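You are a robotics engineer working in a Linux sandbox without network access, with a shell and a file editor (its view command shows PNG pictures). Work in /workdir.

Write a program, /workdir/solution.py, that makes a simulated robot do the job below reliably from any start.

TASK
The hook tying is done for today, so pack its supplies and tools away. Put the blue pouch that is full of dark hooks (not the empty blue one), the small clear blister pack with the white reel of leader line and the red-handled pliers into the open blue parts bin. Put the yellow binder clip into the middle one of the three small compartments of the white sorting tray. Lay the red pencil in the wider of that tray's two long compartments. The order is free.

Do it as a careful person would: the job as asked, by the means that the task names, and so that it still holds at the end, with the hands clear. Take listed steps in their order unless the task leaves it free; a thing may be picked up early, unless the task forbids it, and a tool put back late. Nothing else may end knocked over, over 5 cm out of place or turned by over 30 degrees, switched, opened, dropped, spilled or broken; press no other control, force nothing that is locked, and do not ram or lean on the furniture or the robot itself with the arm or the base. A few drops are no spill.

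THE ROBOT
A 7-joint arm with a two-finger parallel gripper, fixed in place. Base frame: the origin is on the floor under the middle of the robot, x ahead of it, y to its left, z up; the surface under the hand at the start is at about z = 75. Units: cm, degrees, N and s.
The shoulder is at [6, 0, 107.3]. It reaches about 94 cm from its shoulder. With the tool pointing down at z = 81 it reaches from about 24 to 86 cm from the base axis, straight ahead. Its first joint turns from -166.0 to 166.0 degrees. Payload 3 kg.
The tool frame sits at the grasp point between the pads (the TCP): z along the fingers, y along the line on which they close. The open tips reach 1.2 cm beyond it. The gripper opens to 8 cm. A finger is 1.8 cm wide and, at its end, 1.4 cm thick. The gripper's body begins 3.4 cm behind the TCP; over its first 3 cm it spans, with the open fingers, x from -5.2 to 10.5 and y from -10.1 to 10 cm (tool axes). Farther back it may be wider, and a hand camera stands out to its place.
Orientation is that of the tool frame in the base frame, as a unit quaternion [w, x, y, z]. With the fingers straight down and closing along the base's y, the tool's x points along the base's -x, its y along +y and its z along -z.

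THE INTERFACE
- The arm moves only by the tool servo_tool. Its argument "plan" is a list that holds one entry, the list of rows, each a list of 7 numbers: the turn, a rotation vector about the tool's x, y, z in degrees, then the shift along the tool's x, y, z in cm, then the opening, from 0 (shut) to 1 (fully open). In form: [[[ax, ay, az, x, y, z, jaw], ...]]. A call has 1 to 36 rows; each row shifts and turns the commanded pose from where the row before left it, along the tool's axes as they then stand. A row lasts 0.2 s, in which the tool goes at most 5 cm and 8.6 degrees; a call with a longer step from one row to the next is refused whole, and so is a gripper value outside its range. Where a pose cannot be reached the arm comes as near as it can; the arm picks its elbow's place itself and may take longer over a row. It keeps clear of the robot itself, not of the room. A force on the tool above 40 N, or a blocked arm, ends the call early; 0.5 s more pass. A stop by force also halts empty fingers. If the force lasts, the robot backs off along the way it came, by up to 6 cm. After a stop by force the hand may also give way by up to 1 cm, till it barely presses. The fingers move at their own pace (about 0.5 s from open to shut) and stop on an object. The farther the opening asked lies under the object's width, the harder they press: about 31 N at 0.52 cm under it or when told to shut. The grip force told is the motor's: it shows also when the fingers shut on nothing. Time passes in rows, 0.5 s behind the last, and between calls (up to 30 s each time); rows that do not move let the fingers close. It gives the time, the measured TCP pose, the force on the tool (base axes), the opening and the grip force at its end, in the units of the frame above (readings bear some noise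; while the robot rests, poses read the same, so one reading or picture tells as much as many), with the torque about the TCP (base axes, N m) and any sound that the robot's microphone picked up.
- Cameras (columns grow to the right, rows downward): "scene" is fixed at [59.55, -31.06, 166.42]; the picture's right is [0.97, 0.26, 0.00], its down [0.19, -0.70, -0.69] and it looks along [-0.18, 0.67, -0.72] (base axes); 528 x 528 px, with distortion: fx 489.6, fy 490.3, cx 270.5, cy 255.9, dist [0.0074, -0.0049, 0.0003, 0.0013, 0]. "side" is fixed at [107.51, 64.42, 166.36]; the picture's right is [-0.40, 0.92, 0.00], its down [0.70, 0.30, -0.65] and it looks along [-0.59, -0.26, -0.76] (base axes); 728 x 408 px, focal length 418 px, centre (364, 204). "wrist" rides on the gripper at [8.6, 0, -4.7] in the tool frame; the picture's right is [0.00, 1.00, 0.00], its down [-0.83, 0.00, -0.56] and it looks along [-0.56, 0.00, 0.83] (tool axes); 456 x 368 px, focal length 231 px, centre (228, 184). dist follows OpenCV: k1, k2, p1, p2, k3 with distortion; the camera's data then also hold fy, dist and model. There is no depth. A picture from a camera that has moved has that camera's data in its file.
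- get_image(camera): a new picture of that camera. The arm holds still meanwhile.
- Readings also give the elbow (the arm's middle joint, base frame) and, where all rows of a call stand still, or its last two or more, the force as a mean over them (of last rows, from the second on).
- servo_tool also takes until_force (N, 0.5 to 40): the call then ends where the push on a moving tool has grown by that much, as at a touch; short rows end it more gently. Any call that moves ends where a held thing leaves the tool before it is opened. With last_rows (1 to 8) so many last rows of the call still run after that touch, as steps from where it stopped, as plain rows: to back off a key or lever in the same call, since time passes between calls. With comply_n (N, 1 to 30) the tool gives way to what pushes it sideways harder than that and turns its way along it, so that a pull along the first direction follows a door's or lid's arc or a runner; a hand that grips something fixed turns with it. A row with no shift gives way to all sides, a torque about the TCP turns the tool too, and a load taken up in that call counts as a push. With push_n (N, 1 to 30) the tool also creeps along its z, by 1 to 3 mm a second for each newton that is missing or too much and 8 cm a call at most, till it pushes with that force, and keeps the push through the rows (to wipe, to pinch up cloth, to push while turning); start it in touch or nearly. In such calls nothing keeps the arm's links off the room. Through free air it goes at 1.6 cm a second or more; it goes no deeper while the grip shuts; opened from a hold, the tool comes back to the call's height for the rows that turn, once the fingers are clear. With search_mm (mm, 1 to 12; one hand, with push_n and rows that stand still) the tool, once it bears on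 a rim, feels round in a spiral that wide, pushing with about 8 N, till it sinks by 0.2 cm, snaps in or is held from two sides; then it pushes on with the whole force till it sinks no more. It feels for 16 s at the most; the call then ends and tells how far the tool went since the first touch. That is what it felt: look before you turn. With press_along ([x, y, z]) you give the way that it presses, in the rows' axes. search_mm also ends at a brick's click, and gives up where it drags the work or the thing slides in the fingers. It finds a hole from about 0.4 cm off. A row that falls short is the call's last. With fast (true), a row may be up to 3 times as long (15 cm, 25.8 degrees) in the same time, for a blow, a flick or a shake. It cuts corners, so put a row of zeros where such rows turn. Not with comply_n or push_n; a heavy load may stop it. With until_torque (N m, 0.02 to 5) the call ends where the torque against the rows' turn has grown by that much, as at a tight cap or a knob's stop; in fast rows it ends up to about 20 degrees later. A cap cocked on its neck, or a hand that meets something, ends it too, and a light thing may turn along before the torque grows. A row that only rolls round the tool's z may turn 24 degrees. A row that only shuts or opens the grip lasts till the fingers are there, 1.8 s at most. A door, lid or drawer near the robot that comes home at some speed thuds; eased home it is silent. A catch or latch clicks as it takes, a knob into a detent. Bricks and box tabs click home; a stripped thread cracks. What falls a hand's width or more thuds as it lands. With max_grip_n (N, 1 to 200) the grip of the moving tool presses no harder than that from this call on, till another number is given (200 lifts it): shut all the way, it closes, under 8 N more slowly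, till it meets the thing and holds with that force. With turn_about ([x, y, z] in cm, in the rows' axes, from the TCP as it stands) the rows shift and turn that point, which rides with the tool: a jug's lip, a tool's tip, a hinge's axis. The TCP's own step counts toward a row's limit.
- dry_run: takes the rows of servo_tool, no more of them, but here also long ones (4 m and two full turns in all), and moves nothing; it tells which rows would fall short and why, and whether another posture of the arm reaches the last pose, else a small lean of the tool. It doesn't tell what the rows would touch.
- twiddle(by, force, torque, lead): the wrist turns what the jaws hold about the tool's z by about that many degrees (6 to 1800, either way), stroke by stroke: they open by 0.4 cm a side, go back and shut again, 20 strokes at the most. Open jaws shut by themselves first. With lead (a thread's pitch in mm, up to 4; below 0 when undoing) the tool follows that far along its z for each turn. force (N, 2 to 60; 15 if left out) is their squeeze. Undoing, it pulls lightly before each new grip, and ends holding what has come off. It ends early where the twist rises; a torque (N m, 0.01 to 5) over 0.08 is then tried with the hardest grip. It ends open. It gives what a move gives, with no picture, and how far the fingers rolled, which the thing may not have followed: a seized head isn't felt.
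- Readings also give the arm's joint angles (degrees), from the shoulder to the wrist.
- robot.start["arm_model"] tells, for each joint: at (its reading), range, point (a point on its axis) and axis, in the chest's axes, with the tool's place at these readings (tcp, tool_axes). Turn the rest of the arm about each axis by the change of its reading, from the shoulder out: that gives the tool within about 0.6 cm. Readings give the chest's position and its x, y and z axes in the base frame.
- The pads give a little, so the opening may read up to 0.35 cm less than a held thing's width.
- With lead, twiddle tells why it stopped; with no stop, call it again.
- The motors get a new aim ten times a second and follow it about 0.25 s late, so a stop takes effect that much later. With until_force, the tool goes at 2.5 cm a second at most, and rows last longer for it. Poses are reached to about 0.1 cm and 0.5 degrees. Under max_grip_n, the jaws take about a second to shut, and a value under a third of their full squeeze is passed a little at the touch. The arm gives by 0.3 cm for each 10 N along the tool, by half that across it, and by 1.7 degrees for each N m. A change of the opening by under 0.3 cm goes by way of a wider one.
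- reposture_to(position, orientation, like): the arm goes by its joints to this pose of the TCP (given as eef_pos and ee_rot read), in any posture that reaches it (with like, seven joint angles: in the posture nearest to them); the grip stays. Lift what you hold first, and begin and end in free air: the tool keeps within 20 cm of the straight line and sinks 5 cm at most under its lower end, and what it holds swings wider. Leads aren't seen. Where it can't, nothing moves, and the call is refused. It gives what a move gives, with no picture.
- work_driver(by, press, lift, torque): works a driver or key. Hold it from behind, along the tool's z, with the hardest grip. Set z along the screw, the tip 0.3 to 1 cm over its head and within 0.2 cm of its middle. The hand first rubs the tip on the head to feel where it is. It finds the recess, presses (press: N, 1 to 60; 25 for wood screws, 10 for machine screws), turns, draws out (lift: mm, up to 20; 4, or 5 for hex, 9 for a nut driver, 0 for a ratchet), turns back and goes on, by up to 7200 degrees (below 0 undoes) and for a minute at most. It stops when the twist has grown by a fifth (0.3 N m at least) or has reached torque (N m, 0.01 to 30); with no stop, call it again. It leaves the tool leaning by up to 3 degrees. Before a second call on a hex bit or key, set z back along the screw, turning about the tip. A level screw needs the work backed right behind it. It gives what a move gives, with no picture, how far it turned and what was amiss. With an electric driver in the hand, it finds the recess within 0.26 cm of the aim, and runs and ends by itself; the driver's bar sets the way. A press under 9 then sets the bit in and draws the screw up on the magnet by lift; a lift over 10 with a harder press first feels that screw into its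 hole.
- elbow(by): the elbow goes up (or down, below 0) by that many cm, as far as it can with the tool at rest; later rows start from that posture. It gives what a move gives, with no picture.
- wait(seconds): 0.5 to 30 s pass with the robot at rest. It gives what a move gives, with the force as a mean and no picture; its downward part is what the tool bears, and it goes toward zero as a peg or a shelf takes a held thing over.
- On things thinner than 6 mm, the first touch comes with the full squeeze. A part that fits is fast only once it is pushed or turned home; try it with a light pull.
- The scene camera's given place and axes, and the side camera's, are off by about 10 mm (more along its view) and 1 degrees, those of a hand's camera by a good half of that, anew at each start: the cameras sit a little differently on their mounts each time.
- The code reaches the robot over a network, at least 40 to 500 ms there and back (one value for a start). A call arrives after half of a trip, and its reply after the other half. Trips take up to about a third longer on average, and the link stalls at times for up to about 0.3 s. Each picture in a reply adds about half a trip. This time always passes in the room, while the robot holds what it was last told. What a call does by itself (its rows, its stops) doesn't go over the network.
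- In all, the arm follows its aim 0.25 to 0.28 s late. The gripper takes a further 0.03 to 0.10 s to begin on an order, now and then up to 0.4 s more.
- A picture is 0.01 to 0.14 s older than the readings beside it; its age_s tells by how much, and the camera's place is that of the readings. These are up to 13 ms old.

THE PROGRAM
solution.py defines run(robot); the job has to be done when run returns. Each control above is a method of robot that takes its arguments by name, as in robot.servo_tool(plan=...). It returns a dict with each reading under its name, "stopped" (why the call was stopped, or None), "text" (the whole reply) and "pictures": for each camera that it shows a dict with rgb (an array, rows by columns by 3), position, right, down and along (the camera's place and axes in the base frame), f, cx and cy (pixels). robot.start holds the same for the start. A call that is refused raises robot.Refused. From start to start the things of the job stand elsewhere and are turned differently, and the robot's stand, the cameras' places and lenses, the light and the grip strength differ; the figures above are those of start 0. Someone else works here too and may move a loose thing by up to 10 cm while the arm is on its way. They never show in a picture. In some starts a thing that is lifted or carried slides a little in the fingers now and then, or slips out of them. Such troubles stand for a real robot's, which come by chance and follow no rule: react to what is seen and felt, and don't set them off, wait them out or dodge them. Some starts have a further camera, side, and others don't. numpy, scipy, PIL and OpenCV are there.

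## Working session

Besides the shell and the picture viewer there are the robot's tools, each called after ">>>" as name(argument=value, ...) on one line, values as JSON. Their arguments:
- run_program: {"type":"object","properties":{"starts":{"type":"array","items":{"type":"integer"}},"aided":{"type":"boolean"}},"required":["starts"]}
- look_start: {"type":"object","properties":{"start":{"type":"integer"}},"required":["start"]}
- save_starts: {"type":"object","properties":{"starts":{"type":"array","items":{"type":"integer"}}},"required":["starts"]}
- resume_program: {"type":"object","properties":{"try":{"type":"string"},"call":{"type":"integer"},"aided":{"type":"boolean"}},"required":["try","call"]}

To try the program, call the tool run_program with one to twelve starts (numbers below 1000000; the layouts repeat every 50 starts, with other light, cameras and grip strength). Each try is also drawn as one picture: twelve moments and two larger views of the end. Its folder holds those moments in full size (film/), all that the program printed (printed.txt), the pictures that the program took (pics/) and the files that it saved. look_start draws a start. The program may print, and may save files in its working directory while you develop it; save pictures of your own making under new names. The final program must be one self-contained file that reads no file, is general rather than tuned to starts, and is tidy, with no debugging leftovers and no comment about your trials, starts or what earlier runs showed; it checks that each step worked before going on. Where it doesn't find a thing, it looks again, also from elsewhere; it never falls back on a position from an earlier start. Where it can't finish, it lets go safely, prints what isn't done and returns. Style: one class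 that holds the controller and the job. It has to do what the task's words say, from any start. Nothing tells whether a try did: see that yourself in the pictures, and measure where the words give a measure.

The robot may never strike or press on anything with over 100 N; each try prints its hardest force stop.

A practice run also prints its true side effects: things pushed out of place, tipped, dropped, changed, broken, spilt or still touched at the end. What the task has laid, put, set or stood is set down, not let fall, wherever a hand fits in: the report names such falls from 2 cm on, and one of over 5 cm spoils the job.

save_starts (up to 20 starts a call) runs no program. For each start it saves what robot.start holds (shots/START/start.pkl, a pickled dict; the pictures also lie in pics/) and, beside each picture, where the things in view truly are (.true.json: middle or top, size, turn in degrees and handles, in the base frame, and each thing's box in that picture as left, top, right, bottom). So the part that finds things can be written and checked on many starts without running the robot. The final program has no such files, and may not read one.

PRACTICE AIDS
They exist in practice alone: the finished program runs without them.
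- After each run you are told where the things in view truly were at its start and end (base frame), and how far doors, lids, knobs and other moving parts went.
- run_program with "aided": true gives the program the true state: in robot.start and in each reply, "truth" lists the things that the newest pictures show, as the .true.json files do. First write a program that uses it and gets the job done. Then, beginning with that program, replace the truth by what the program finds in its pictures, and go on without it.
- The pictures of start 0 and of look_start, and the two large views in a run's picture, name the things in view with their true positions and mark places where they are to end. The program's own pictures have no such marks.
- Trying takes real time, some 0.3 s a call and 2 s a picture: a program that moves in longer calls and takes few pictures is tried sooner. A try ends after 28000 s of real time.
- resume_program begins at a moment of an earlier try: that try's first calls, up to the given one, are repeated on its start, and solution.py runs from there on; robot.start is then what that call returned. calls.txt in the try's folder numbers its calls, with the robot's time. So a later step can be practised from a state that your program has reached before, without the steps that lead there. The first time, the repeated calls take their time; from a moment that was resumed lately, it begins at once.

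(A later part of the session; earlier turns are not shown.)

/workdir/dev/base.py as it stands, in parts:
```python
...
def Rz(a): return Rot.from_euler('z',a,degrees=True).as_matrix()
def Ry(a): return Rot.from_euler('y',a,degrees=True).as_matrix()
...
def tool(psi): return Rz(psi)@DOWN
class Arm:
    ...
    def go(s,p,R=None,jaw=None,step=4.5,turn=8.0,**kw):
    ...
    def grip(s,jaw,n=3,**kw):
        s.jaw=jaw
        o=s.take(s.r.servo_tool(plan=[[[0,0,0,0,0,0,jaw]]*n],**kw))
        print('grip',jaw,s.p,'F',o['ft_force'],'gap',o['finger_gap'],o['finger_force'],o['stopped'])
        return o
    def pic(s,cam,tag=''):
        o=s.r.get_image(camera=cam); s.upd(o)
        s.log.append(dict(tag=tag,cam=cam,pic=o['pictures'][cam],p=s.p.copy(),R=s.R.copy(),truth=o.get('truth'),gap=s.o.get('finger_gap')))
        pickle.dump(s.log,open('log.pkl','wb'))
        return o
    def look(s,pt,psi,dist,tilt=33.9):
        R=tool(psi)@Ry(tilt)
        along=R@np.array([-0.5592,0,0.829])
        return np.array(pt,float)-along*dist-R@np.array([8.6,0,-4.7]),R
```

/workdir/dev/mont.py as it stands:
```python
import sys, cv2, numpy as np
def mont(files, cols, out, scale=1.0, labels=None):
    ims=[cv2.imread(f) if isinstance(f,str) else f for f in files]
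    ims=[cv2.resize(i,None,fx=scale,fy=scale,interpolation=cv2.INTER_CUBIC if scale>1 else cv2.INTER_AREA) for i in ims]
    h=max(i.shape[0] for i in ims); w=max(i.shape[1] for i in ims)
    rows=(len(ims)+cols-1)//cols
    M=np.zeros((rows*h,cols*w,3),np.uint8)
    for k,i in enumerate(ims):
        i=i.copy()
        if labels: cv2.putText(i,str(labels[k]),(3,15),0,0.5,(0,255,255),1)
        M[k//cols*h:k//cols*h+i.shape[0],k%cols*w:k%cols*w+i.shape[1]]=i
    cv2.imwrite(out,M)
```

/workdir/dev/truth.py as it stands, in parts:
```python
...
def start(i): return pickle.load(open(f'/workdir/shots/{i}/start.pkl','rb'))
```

```bash
cd /workdir; ls runs/003_start0 runs/003_start0/pics; cut -c1-400 runs/003_start0/printed.txt | head -60; cat runs/003_start0/calls.txt | cut -c1-200; python3 -c "
import sys,glob; sys.path.insert(0,'dev')
from mont import mont
mont(sorted(glob.glob('runs/003_start0/pics/*wrist.png'))[-6:],3,'dev/a.png',scale=1.45)
mont(sorted(glob.glob('runs/003_start0/pics/*scene.png'))[-5:],3,'dev/b.png',scale=1.2)
"
```

```text
runs/003_start0:
calls.txt
film
film.png
log.pkl
pics
printed.txt
solution.py

runs/003_start0/pics:
000_scene.json
000_scene.png
000_side.json
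000_side.png
000_wrist.json
000_wrist.png
001_wrist.json
001_wrist.png
003_wrist.json
003_wrist.png
006_wrist.json
006_wrist.png
008_wrist.json
008_wrist.png
010_wrist.json
010_wrist.png
013_wrist.json
013_wrist.png
015_wrist.json
015_wrist.png
018_scene.json
018_scene.png
020_scene.json
020_scene.png
022_scene.json
022_scene.png
024_scene.json
024_scene.png
026_scene.json
026_scene.png
dict_keys(['hook pouch', 'blue bin', 'leader line pack', 'binder clip', 'cell', 'pliers', 'pencil', 'slot', 'sorting tray'])
dict_keys(['stopped', 'text', 'taken', 'truth', 'pictures'])
taken
go [10.54 64.25 92.51] -> [10.58 64.28 92.59] err deg 0.16 F [-1.0, 0.3, 1.1] tq [0.0, -0.03, -0.01] gap 7.98 0.0 t 3.3 None []
go [35.02 59.31 82.92] -> [35.01 59.22 82.94] err deg 0.46 F [-0.3, 0.3, -0.2] tq [0.01, 0.01, 0.02] gap 7.98 0.2 t 5.3 None []
go [51.29 47.3  82.32] -> [51.11 47.38 82.34] err deg 0.18 F [0.6, 0.3, -0.2] tq [-0.03, -0.04, 0.04] gap 7.98 0.1 t 7.3 None []
go [43.55 39.98 85.68] -> [43.61 39.8  85.51] err deg 0.56 F [0.2, 0.8, -0.2] tq [-0.01, 0.01, -0.04] gap 7.98 0.1 t 8.9 None []
go [59.04 62.1  89.83] -> [52.91 53.45 88.16] err deg 1.39 F [-0.8, 0.6, 0.4] tq [-0.02, 0.0, -0.02] gap 7.98 0.0 t 11.2 None []
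go [64.54 23.8  99.11] -> [65.1  23.5  99.07] err deg 0.55 F [0.3, -0.2, -0.4] tq [0.01, -0.01, 0.01] gap 7.98 0.0 t 14.1 None []
time_s: 14.1
eef_pos: [65.1, 23.5, 99.07]
ee_rot: [-0.216, -0.189, 0.957, -0.039]
ft_force: [0.3, -0.2, -0.4]
torque: [0.01, -0.01, 0.01]
finger_gap: 7.98
finger_force: 0.0
joint angles: [22.9, 37.2, -1.7, 73.7, 0.9, 94.4, -1.2]
elbow: [29.65, 9.72, 127.67]
joints allow a turn about the tool's z of: [130.0, -220.0]
chest position: [-0.01, -0.01, 107.3]
chest axes: [[1.0, -0.0002, 0.0001], [0.0002, 1.0, 0.0], [-0.0001, 0.0, 1.0]]
go [ 51.01   0.95 125.69] -> [ 50.94   1.   125.59] err deg 0.26 F [0.1, 0.2, -0.6] tq [-0.03, 0.01, 0.02] gap 7.98 0.1 t 16.7 None []
go [ 51.01   0.95 125.69] -> [ 50.73   0.96 125.86] err deg 0.17 F [0.3, -1.3, -0.3] tq [-0.02, -0.02, 0.03] gap 7.98 0.0 t 18.8 None []
go [ 51.01   0.95 125.69] -> [ 51.05   0.95 125.57] err deg 0.33 F [0.1, -0.8, -0.3] tq [0.01, 0.01, -0.02] gap 7.98 0.0 t 20.9 None []
go [ 51.01   0.95 125.69] -> [ 51.01   0.98 125.75] err deg 0.43 F [0.5, 0.4, 0.6] tq [-0.01, 0.01, -0.03] gap 7.98 0.2 t 25.2 None []
go [ 51.01   0.95 125.69] -> [ 51.03   0.95 125.74] err deg 0.34 F [-0.6, 0.3, -0.6] tq [0.03, -0.01, 0.01] gap 7.98 0.0 t 27.2 None []
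{'stopped': None, 'text': 'would fall short: row 1 (row 1: the arm is stretched; short by 35.9 cm and 0.0 degrees; no clear posture reaches the last pose from here)', 'would fall short': 'row 1 (row 1: the arm is stretched; short by 35.9 cm and 0.0 degrees; no clear posture reaches the last pose from here)', 'truth': [{'name': 'hook pouch', 'centre': [57.5, 60.3, 76.0], 'corners': [[58.6, 68.0, 76
{'stopped': None, 'text': 'every row is in reach', 'every row is in reach': '', 'truth': [{'name': 'hook pouch', 'centre': [57.5, 60.3, 76.0], 'corners': [[58.6, 68.0, 76.1], [50.0, 62.2, 76.1], [56.4, 52.8, 76.1], [64.9, 58.6, 76.1]], 'top_z': 76.5}, {'name': 'blue bin', 'top': [63.8, 23.5, 75.4], 'size': [13.6, 22.1], 'yaw': -102.0}, {'name': 'leader line pack', 'centre': [33.5, 56.2, 76.0], 'si
1 0.2 s get_image
2 3.3 s servo_tool
3 3.4 s get_image
4 5.3 s servo_tool
5 5.6 s get_image
6 7.3 s servo_tool
7 7.4 s get_image
8 8.9 s servo_tool
9 9.0 s get_image
10 11.2 s servo_tool
11 11.4 s get_image
12 14.1 s servo_tool
13 14.2 s get_image
14 16.7 s servo_tool
15 16.9 s get_image
16 18.8 s servo_tool
17 18.9 s get_image
18 20.9 s servo_tool
19 21.0 s get_image
20 25.2 s servo_tool
21 25.3 s get_image
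22 27.2 s servo_tool
23 27.3 s get_image
24 27.5 s dry_run
25 27.7 s dry_run
```

View /workdir/dev/a.png

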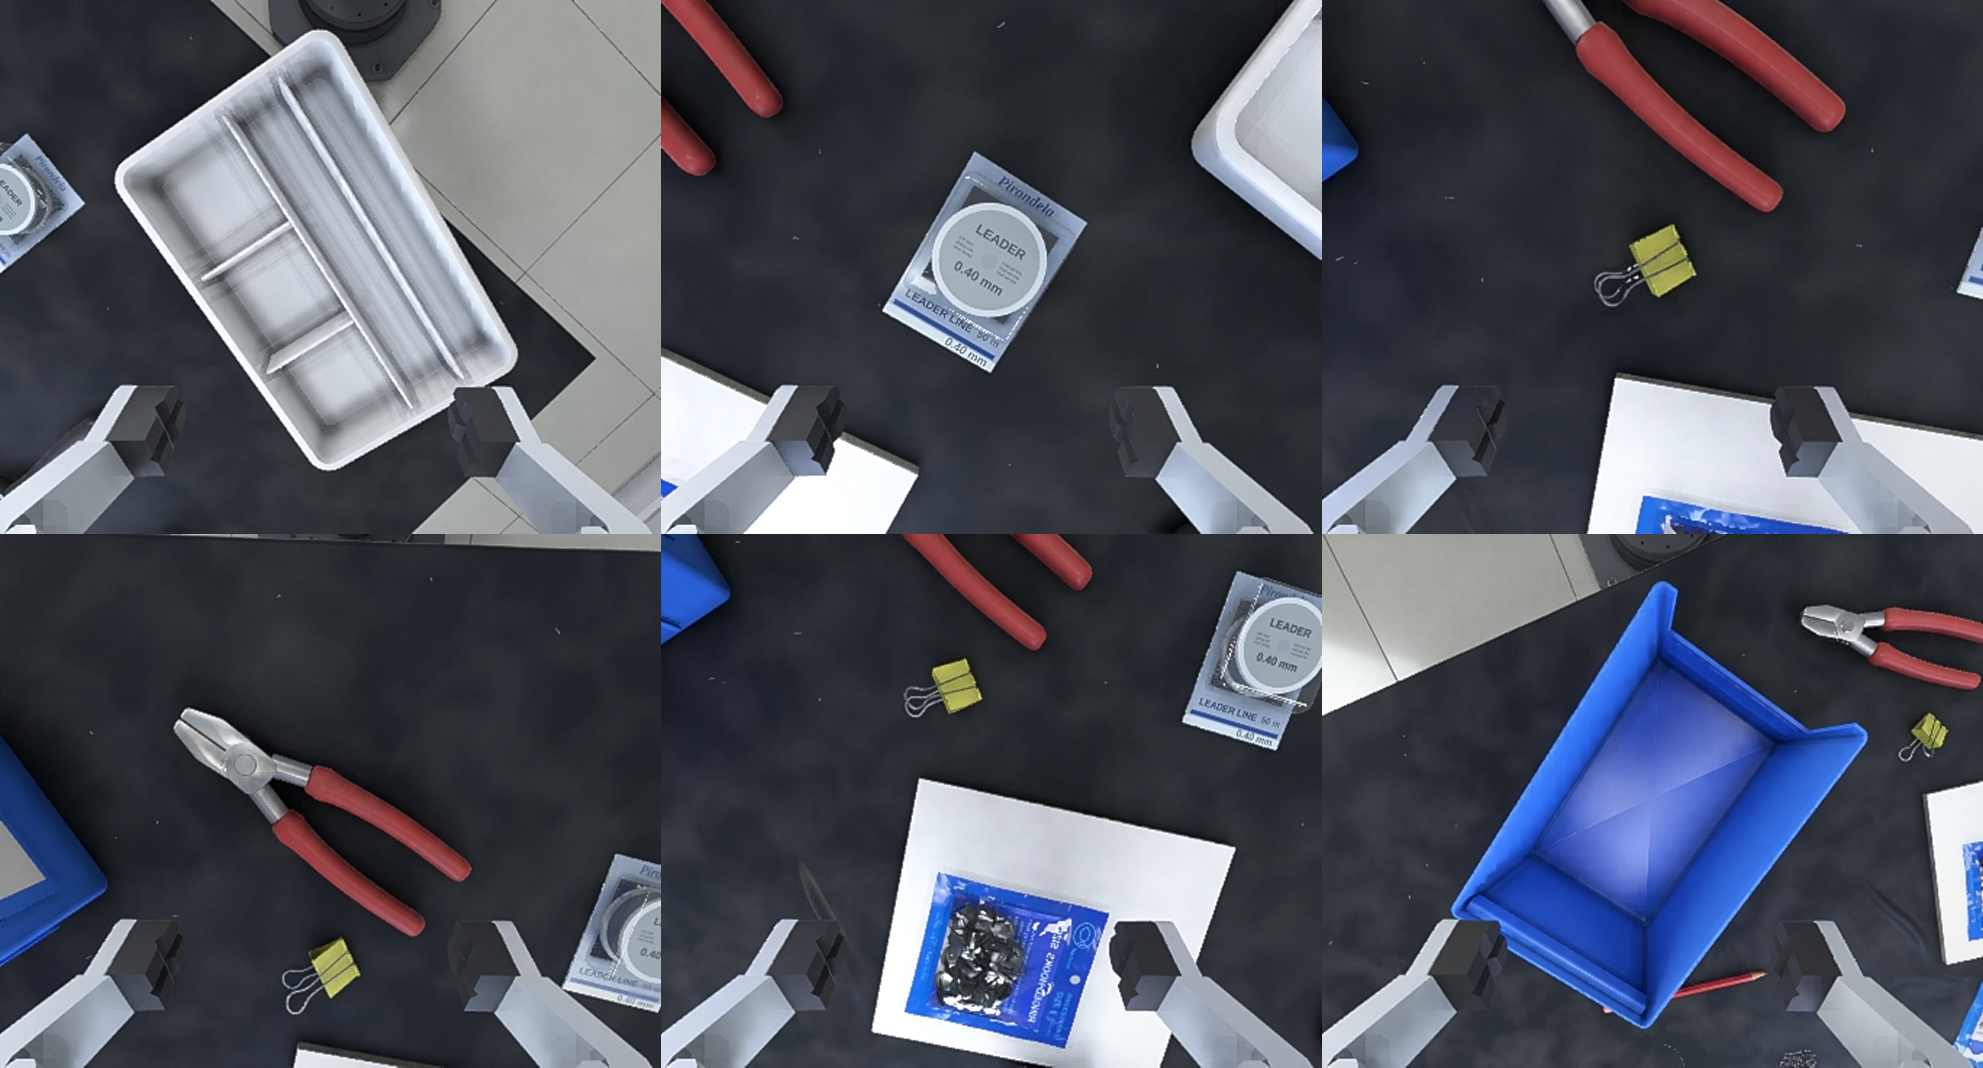

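View /workdir/dev/b.png

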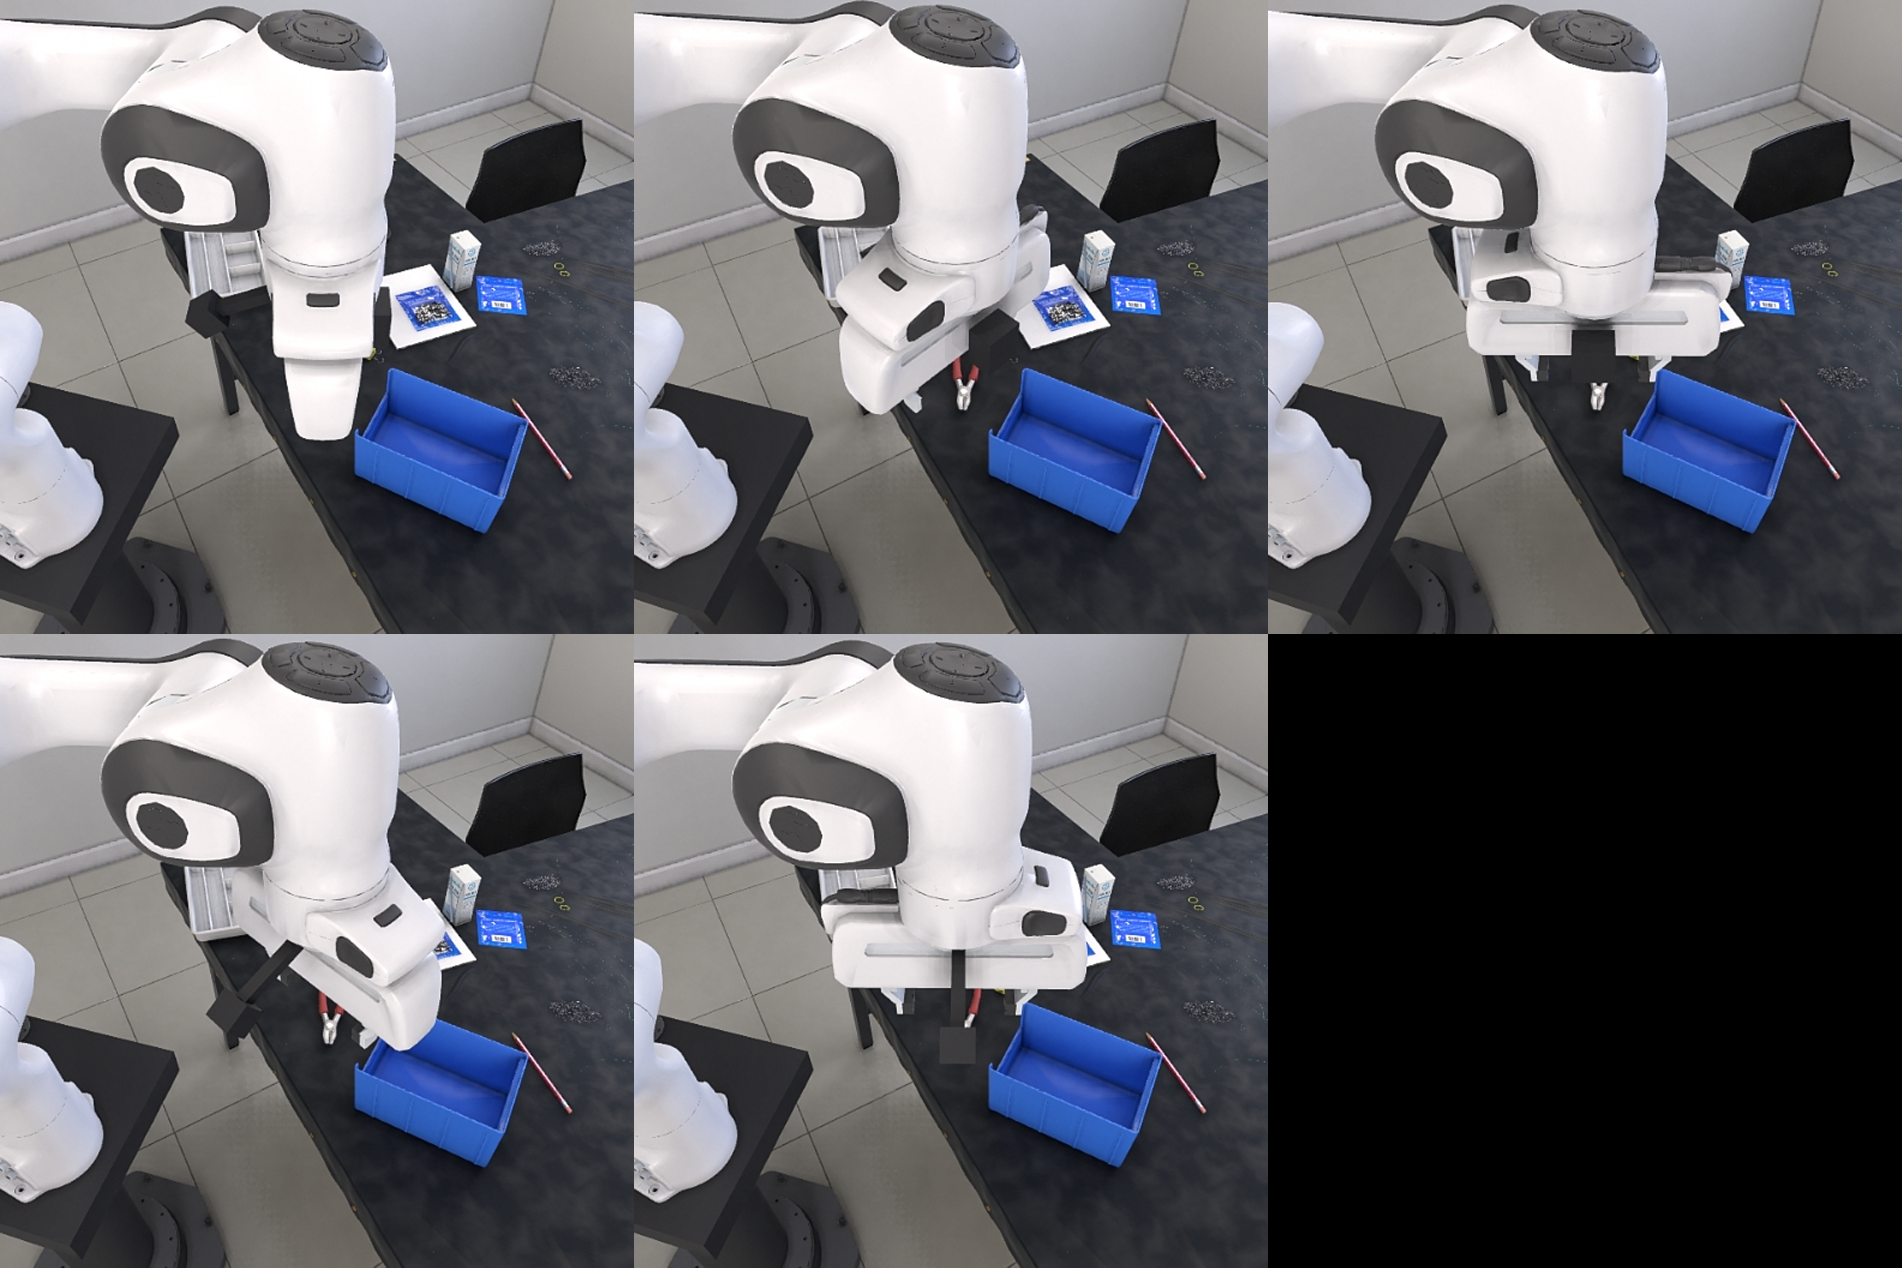

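```bash
cd /workdir; cat > dev/e2.py <<'E'
def run(robot):
    a=Arm(robot); T=a.T
    sc=robot.start['pictures']['scene']
    c=sc['position']+sc['along']*42
    r,d,al=sc['right'],sc['down'],sc['along']
    a.go([50,10,120],tool(15))
    for x in [-r,-al,al]:
        R=np.column_stack([x,np.cross(d,x),d]); R=Rot.from_matrix(R).as_matrix()
        a.go(c+d*7,R); a.go(c+d*7,R); a.pic('scene')
        if x is al: a.grip(0); a.pic('scene'); a.pic('wrist'); a.grip(1)
    a.go([50,20,110],tool(34))
    # pouch
    cs=np.array(T['hook pouch']['corners']); c=cs.mean(0)
    u=cs[0]-cs[3]; u/=np.linalg.norm(u); 
    R=tool(124)
    a.go([50,50,100],tool(200))
    p,Rl=a.look(c,225,18,15); a.go(p,Rl); a.pic('wrist')
    g=c-u*1.2
    a.go([g[0],g[1],95],tool(124)); a.pic('wrist'); a.pic('scene'); a.pic('side')
    a.go([g[0],g[1],82],tool(124)); a.pic('wrist'); a.pic('side')
    a.go([g[0],g[1],76],tool(124),step=1,until_force=4); a.pic('wrist')
    a.grip(0,6); a.pic('wrist')
    a.go(a.p+[0,0,3],step=1); a.pic('wrist'); a.pic('side')
    a.go(a.p+[-3,-3,15],step=2); a.pic('wrist'); a.pic('side'); a.pic('scene')
    print(T['hook pouch'])
E
cat dev/base.py dev/e2.py > solution.py
```

```text
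(no output)
```

>>> run_program(starts=[0], aided=true)

```text
start 0: the program ran to its end; ended at 48 s after 36 calls; force stops 0; side effects: full pouch is still touched; picture: runs/004_start0/film.png
truly, at the start (base frame, cm): hook pouch middle [57.5, 60.3, 76.0]; blue bin top [63.8, 23.5, 75.4], turned -102.0 degrees; leader line pack middle [33.5, 56.2, 76.0], turned 123.0 degrees; binder clip middle [48.9, 44.8, 75.4], turned -18.0 degrees; rig tray top [13.8, 64.0, 75.4], turned 119.0 degrees; pliers middle [41.5, 37.8, 75.8], turned -79.0 degrees; pencil middle [81.4, 34.5, 75.4], turned 126.0 degrees; rig tray top [8.6, 61.2, 75.4], turned 119.0 degrees; sorting tray middle [10.4, 62.2, 76.7], turned 119.0 degrees
truly, at the end (base frame, cm): hook pouch middle [54.9, 56.9, 94.4]; blue bin top [63.8, 23.5, 75.4], turned -102.0 degrees; leader line pack middle [33.5, 56.2, 76.0], turned 123.0 degrees; binder clip middle [48.9, 44.8, 75.4], turned -18.0 degrees; rig tray top [13.8, 64.0, 75.4], turned 119.0 degrees; pliers middle [41.5, 37.8, 75.8], turned -79.0 degrees; pencil middle [81.4, 34.5, 75.4], turned 126.0 degrees; rig tray top [8.6, 61.2, 75.4], turned 119.0 degrees; foam board middle [54.7, 61.4, 75.3], turned -54.0 degrees; milk carton middle [62.4, 71.0, 81.2], turned 40.0 degrees; clip jaw middle [48.0, 45.2, 75.9], turned to -0.0 degrees (shut 0.0, open 24.0); empty pouch middle [72.3, 69.8, 75.2]; magnifying glass middle [36.7, 79.2, 75.9], turned 35.0 degrees; parts bin middle [63.8, 23.5, 81.2], turned -102.0 degrees; hook rig middle [89.7, 59.5, 75.0]; hook rig middle [90.3, 61.7, 75.0]
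truly, parts that move: clip jaw turns from 0 (shut) to 24 (open) degrees: -0 at the start, -0 to -0 on the way, -0 at the end
go [ 50  10 120] -> [ 50.24  10.07 120.07] err deg 0.18 F [-0.9, 0.3, 0.6] tq [-0.02, -0.01, -0.01] gap 7.98 0.0 t 3.4 None []
go [ 53.38  -7.94 131.2 ] -> [ 53.13  -8.13 131.27] err deg 0.30 F [0.4, 0.4, -0.3] tq [-0.02, -0.01, -0.03] gap 7.98 0.0 t 5.2 None []
go [ 53.38  -7.94 131.2 ] -> [ 53.45  -7.9  131.11] err deg 0.41 F [0.6, 0.7, -0.6] tq [-0.01, -0.01, 0.04] gap 7.98 0.0 t 6.0 None []
go [ 53.38  -7.94 131.2 ] -> [ 53.36  -7.99 131.1 ] err deg 0.43 F [0.0, 0.6, 1.1] tq [0.0, 0.1, 0.01] gap 7.98 0.1 t 9.3 None []
go [ 53.38  -7.94 131.2 ] -> [ 53.36  -7.89 131.17] err deg 0.33 F [0.1, -0.8, 0.1] tq [0.04, -0.02, 0.0] gap 7.98 0.0 t 10.2 None []
go [ 53.38  -7.94 131.2 ] -> [ 53.33  -7.92 131.22] err deg 0.73 F [0.2, 0.7, -0.4] tq [-0.02, 0.0, -0.01] gap 7.98 0.1 t 15.6 None []
go [ 53.38  -7.94 131.2 ] -> [ 53.4   -7.98 131.25] err deg 0.39 F [0.6, 0.0, 0.4] tq [0.0, -0.01, -0.01] gap 7.98 0.1 t 16.4 None []
grip 0 [ 53.4   -7.98 131.24] F [-0.3, -0.8, 0.5] gap 0.0 24.1 None
grip 1 [ 53.41  -7.98 131.24] F [0.4, -0.5, 0.1] gap 7.92 0.1 None
go [ 50  20 110] -> [ 50.11  20.16 109.96] err deg 0.29 F [-0.9, 0.2, 0.1] tq [-0.01, 0.02, 0.0] gap 7.92 0.2 t 23.8 None []
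go [ 50  50 100] -> [ 50.1   49.98 100.16] err deg 0.55 F [0.1, -0.2, -0.3] tq [0.02, 0.02, 0.0] gap 7.92 0.1 t 28.6 None []
go [56.61 59.53 86.35] -> [56.63 59.73 86.32] err deg 0.44 F [0.2, 0.2, -0.1] tq [-0.01, 0.05, 0.02] gap 7.92 0.1 t 30.2 None []
go [58.14 59.4  95.  ] -> [58.18 59.12 94.87] err deg 0.24 F [0.0, 0.2, -0.3] tq [0.06, 0.0, -0.02] gap 7.92 0.0 t 33.7 None []
go [58.14 59.4  82.  ] -> [58.1  59.58 82.  ] err deg 0.13 F [-0.2, 1.1, 0.6] tq [0.01, 0.02, -0.03] gap 7.92 0.0 t 35.7 None []
go [58.14 59.4  76.  ] -> [58.1  59.43 77.17] err deg 0.33 F [-0.3, -0.1, 0.2] tq [-0.01, 0.01, -0.02] gap 7.93 0.1 t 39.1 stopped in row 7: the force on the tool changed by as much as was asked; the commanded pose now lies on the row's line, as far along as the tool got []
grip 0 [58.19 59.51 77.58] F [0.2, 0.6, 7.4] gap 0.92 28.4 None
go [58.19 59.51 80.58] -> [58.28 59.3  80.14] err deg 0.41 F [0.6, 0.1, -0.8] tq [-0.02, 0.02, 0.0] gap 0.88 26.6 t 44.2 None []
go [55.28 56.3  95.14] -> [55.26 56.35 95.05] err deg 0.16 F [-0.3, 0.0, -0.2] tq [0.0, -0.03, 0.02] gap 0.78 25.4 t 46.9 None []
{'name': 'hook pouch', 'centre': [54.9, 56.9, 94.4], 'corners': [[54.8, 63.1, 92.3], [49.4, 59.2, 94.4], [54.6, 51.6, 93.6], [59.5, 55.5, 91.1]], 'top_z': 97.3}
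```

```bash
cd /workdir; python3 -c "
import sys,glob,pickle,cv2,numpy as np; sys.path.insert(0,'dev')
from mont import mont
L=pickle.load(open('runs/004_start0/log.pkl','rb'))
ims=[l['pic']['rgb'][...,::-1].copy() for l in L]
o=[]
for l in L[:4]:
    P=l['pic']; im=cv2.resize(P['rgb'][...,::-1],None,fx=3,fy=3,interpolation=cv2.INTER_CUBIC)
    def pr(q):
        d=l['p']+l['R']@np.array(q)-P['position']; z=d@P['along']
        return (int((P['cx']+P['f']*(d@P['right'])/z)*3),int((P['cy']+P['fy']*(d@P['down'])/z)*3))
    for s in range(-12,13,2):
        for z in range(-20,3,2):
            cv2.circle(im,pr([s,0,z] if l is L[0] else [0,s,z]),3 if s==0 and z==0 else 1,(0,0,255),-1)
    o.append(im[400:1150,350:1300])
mont(o,2,'dev/a.png')
mont([ims[k] for k in range(4,len(L)) if L[k]['cam']=='wrist'],3,'dev/b.png',scale=1.3)
mont([ims[k] for k in range(4,len(L)) if L[k]['cam']!='wrist'],3,'dev/c.png',scale=0.9)
"
```

```text
(no output)
```

View /workdir/dev/a.png

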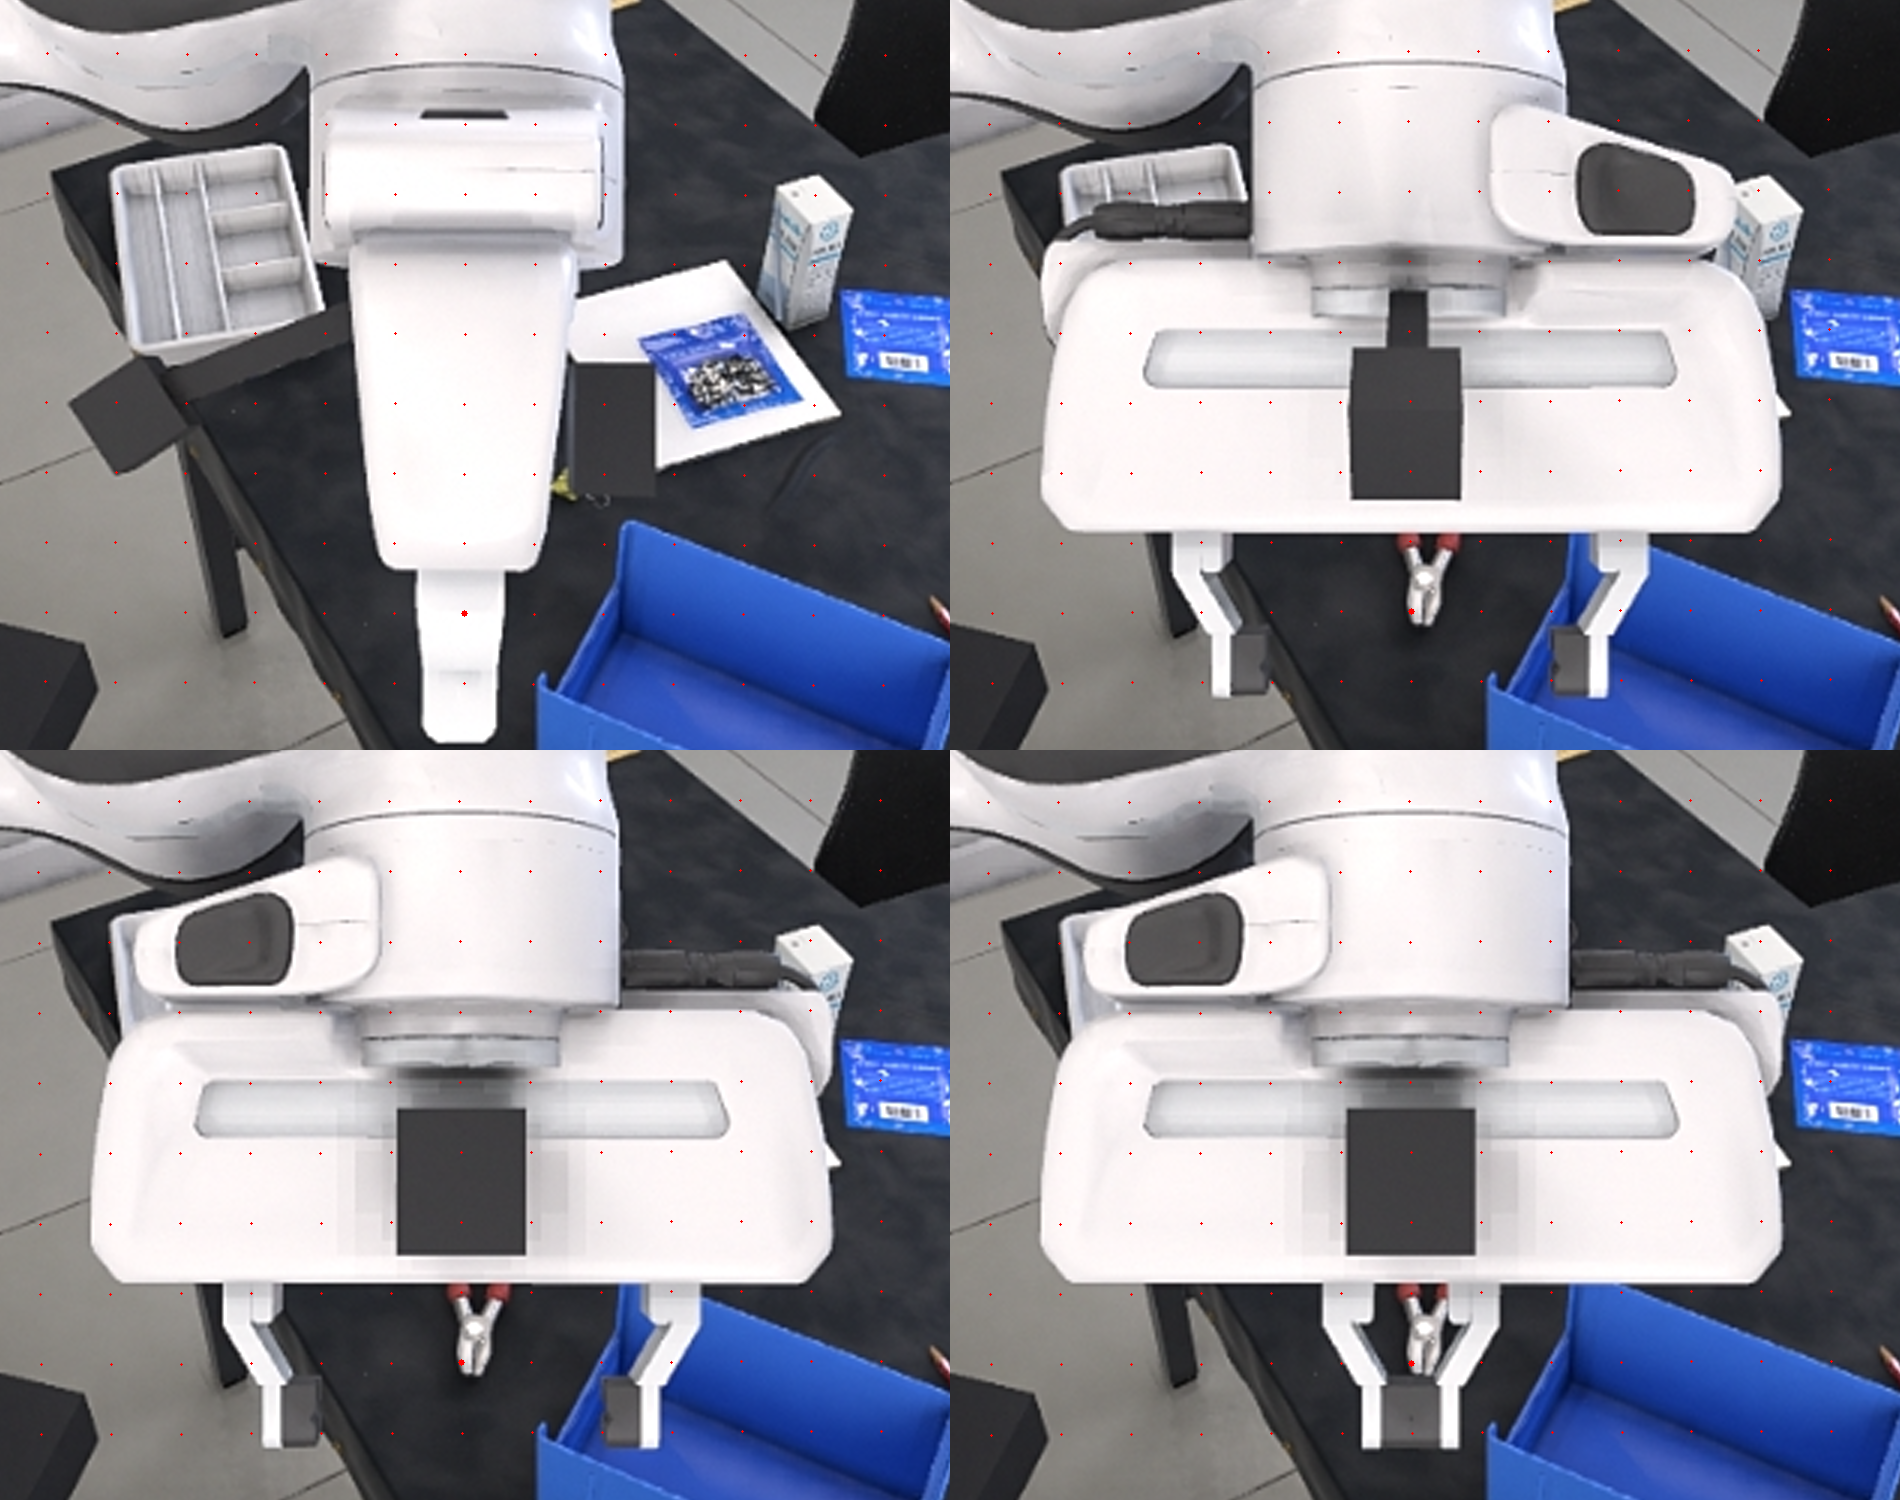

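View /workdir/dev/b.png

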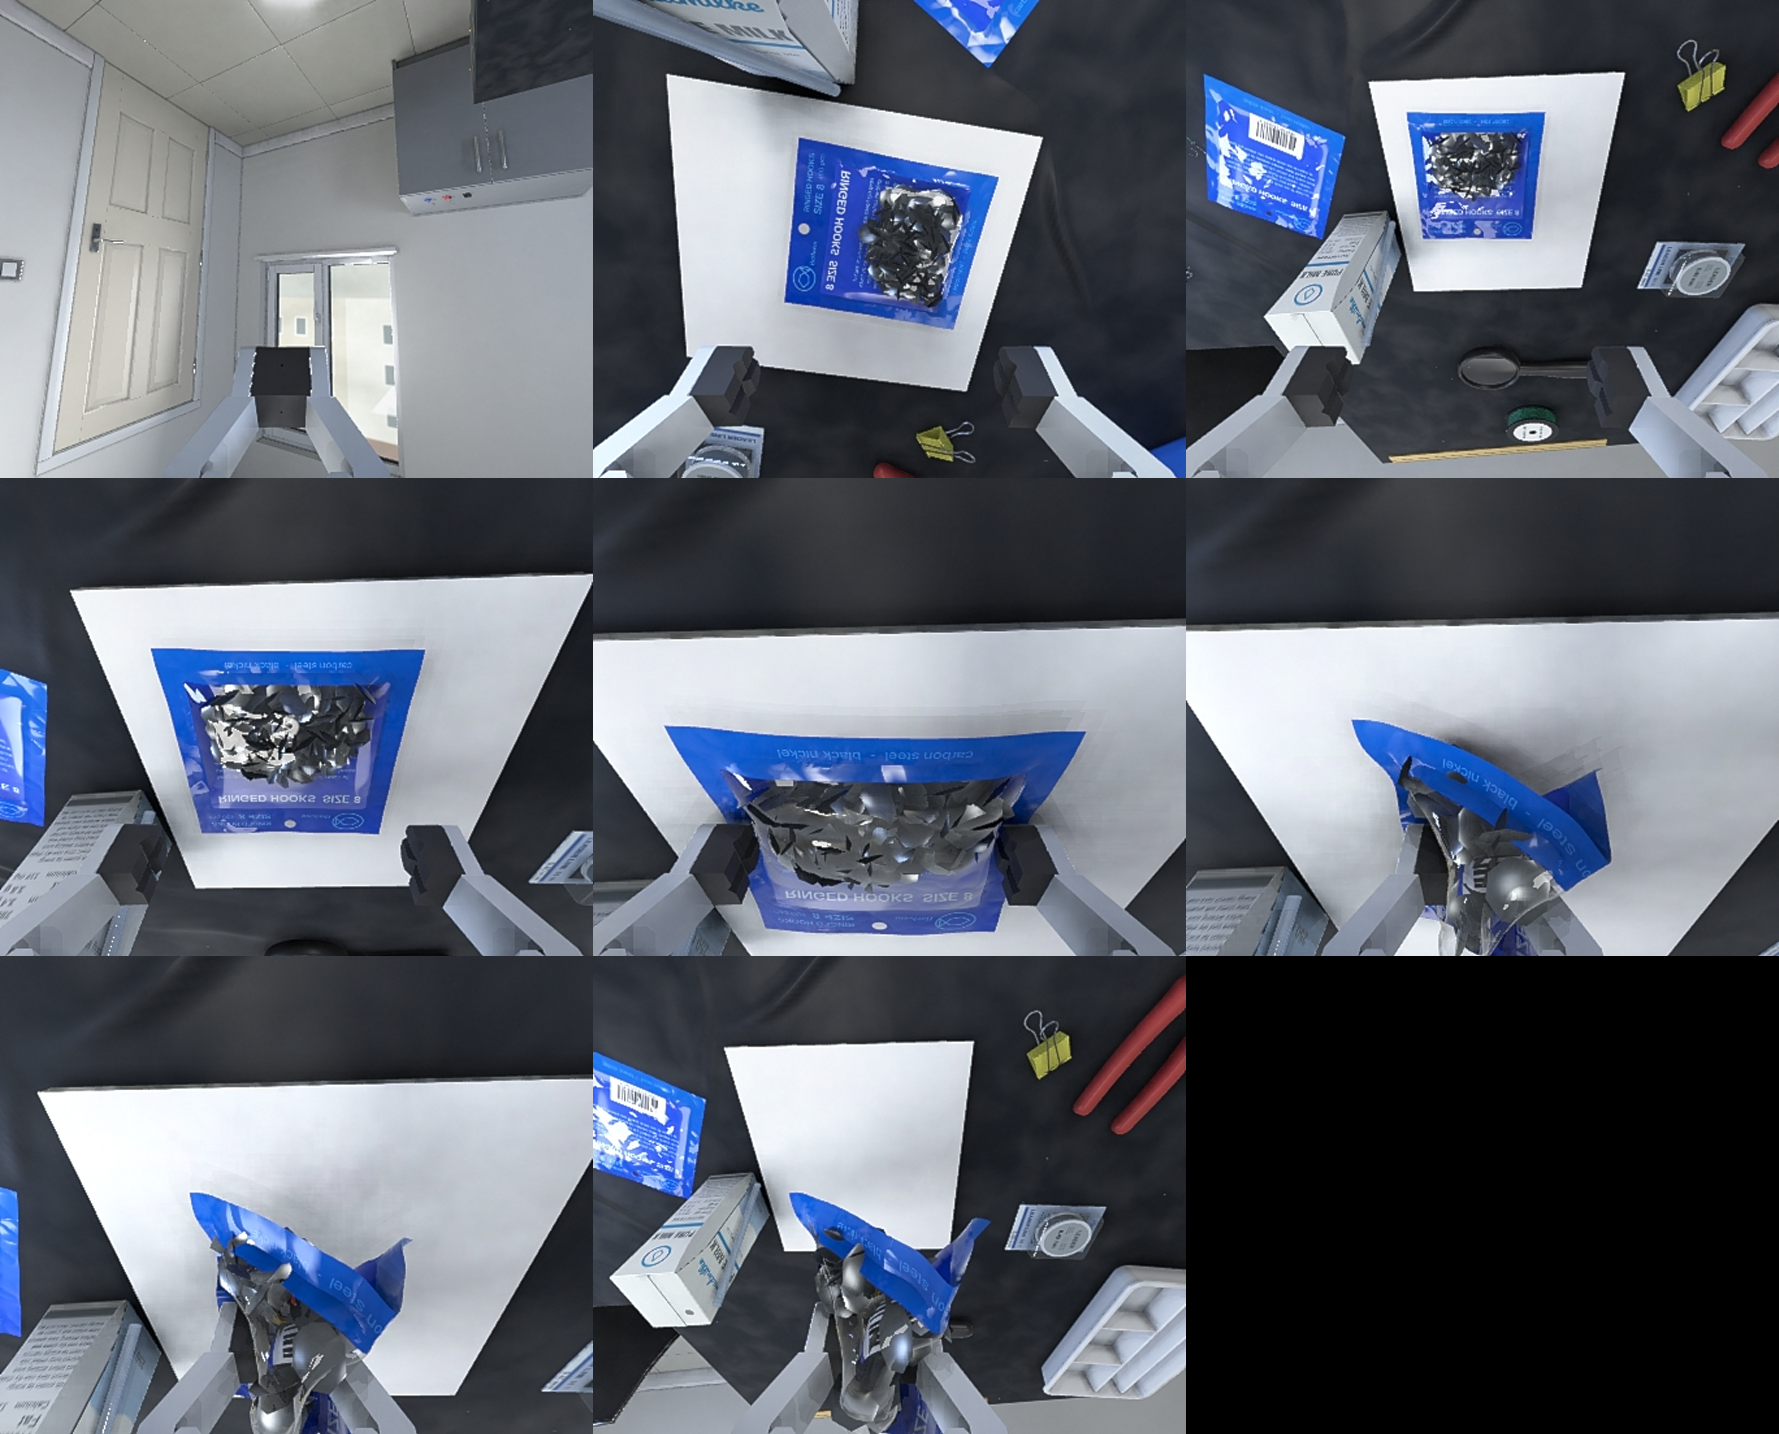

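View /workdir/dev/c.png

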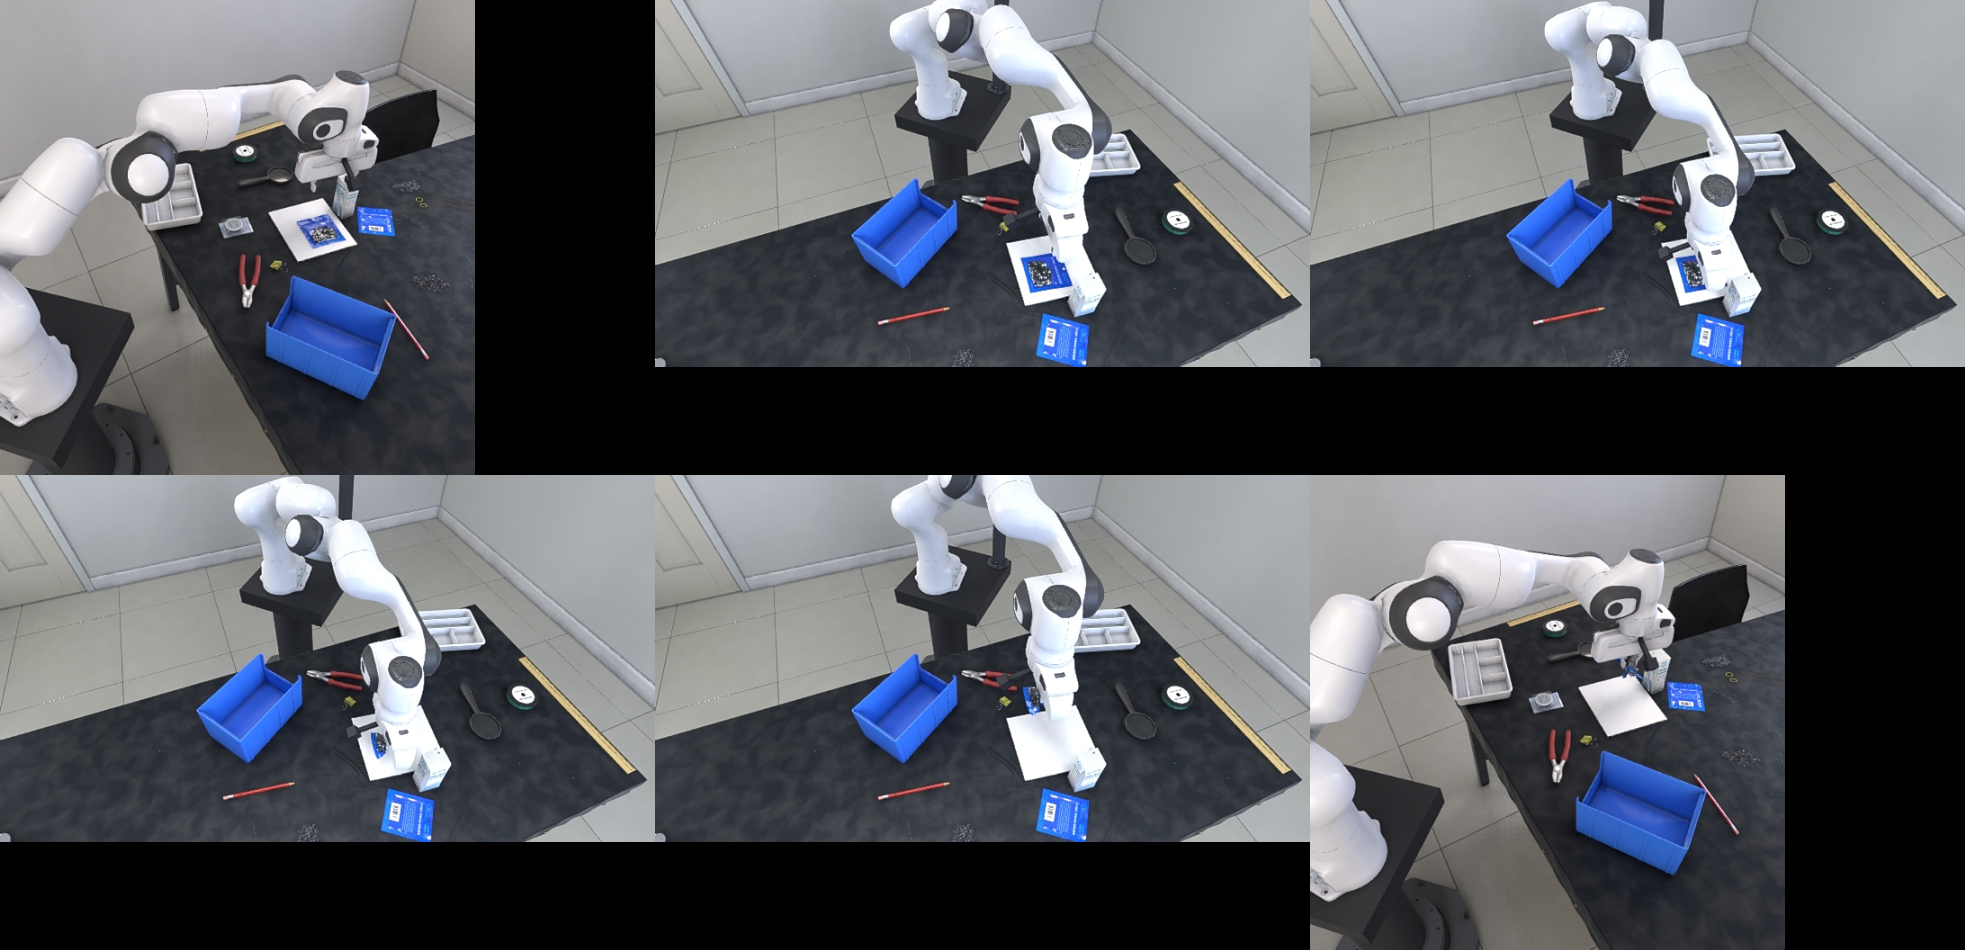

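```bash
cd /workdir; cat > dev/e3.py <<'E'
def run(robot):
    a=Arm(robot); T=a.T
    def fine(p,R,**k):
        a.go(p,R,**k); a.go(p,R,**k)
    def probe(p,R,z,tag):
        fine(p,R)
        o=a.go([p[0],p[1],z],R,step=0.4,until_force=2.5)
        print('PROBE',tag,a.p,o['stopped'] is not None)
        a.go(p,R)
    b=np.array(T['blue bin']['top']); yaw=T['blue bin']['yaw']; B=Rz(yaw)
    W=lambda x,y,z: np.array([*(b+B@[x,y,0])[:2],z])
    a.go(W(0,0,105),tool(yaw+180)); a.pic('wrist','bin')
    for psi,t in [(yaw+90,0),(yaw+270,0),(yaw+180,20),(yaw+180,-10)]:
        p,R=a.look(W(0,0,80),psi,34,t); a.go(p,R); a.pic('wrist','bin')
    a.go(W(0,0,100),tool(yaw+180)); a.grip(0)
    R=tool(yaw+180)
    probe(W(-7.15,0,91),R,86,'side rim')
    probe(W(0,-1,91),R,77,'centre')
    a.pic('scene')
    for x in [1.5,2.5,3.3]:
        probe(W(x,-2,91),R,77,'straddle %g'%x)
    for x,t in [(2.5,15),(3.3,15),(3.3,25),(4.3,25)]:
        probe(W(x,-2,91),R@Ry(t),77,'straddle %g tilt %g'%(x,t))
    for x,t in [(2.5,-15)]:
        probe(W(x,-2,91),R@Ry(t),77,'straddle %g tilt %g'%(x,t))
    a.go(W(0,0,100),R)
    c=np.array(T['sorting tray']['centre']); yaw=T['sorting tray']['yaw']; B=Rz(yaw)
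    W=lambda x,y,z: np.array([*(c+B@[x,y,0])[:2],z])
    a.go(W(0,0,100),tool(yaw))
    for psi,t in [(yaw,20),(yaw+90,10),(yaw-90,20)]:
        p,R=a.look(W(0,0,77),psi,24,t); a.go(p,R); a.pic('wrist','tray')
    R=tool(yaw)
    a.go(W(0,0,90),R)
    for y in [-3.8,0.1,2.05,3.9,5.8,8.1]:
        probe(W(0,y,81),R,75.5,'tray y %g'%y)
    probe(W(3.8,-3.8,81),R,75.5,'tray cross')
    probe(W(0,-13,81),R,75.5,'table')
    a.go(a.p+[0,0,20])
E
cat dev/base.py dev/e3.py > solution.py
```

```text
(no output)
```

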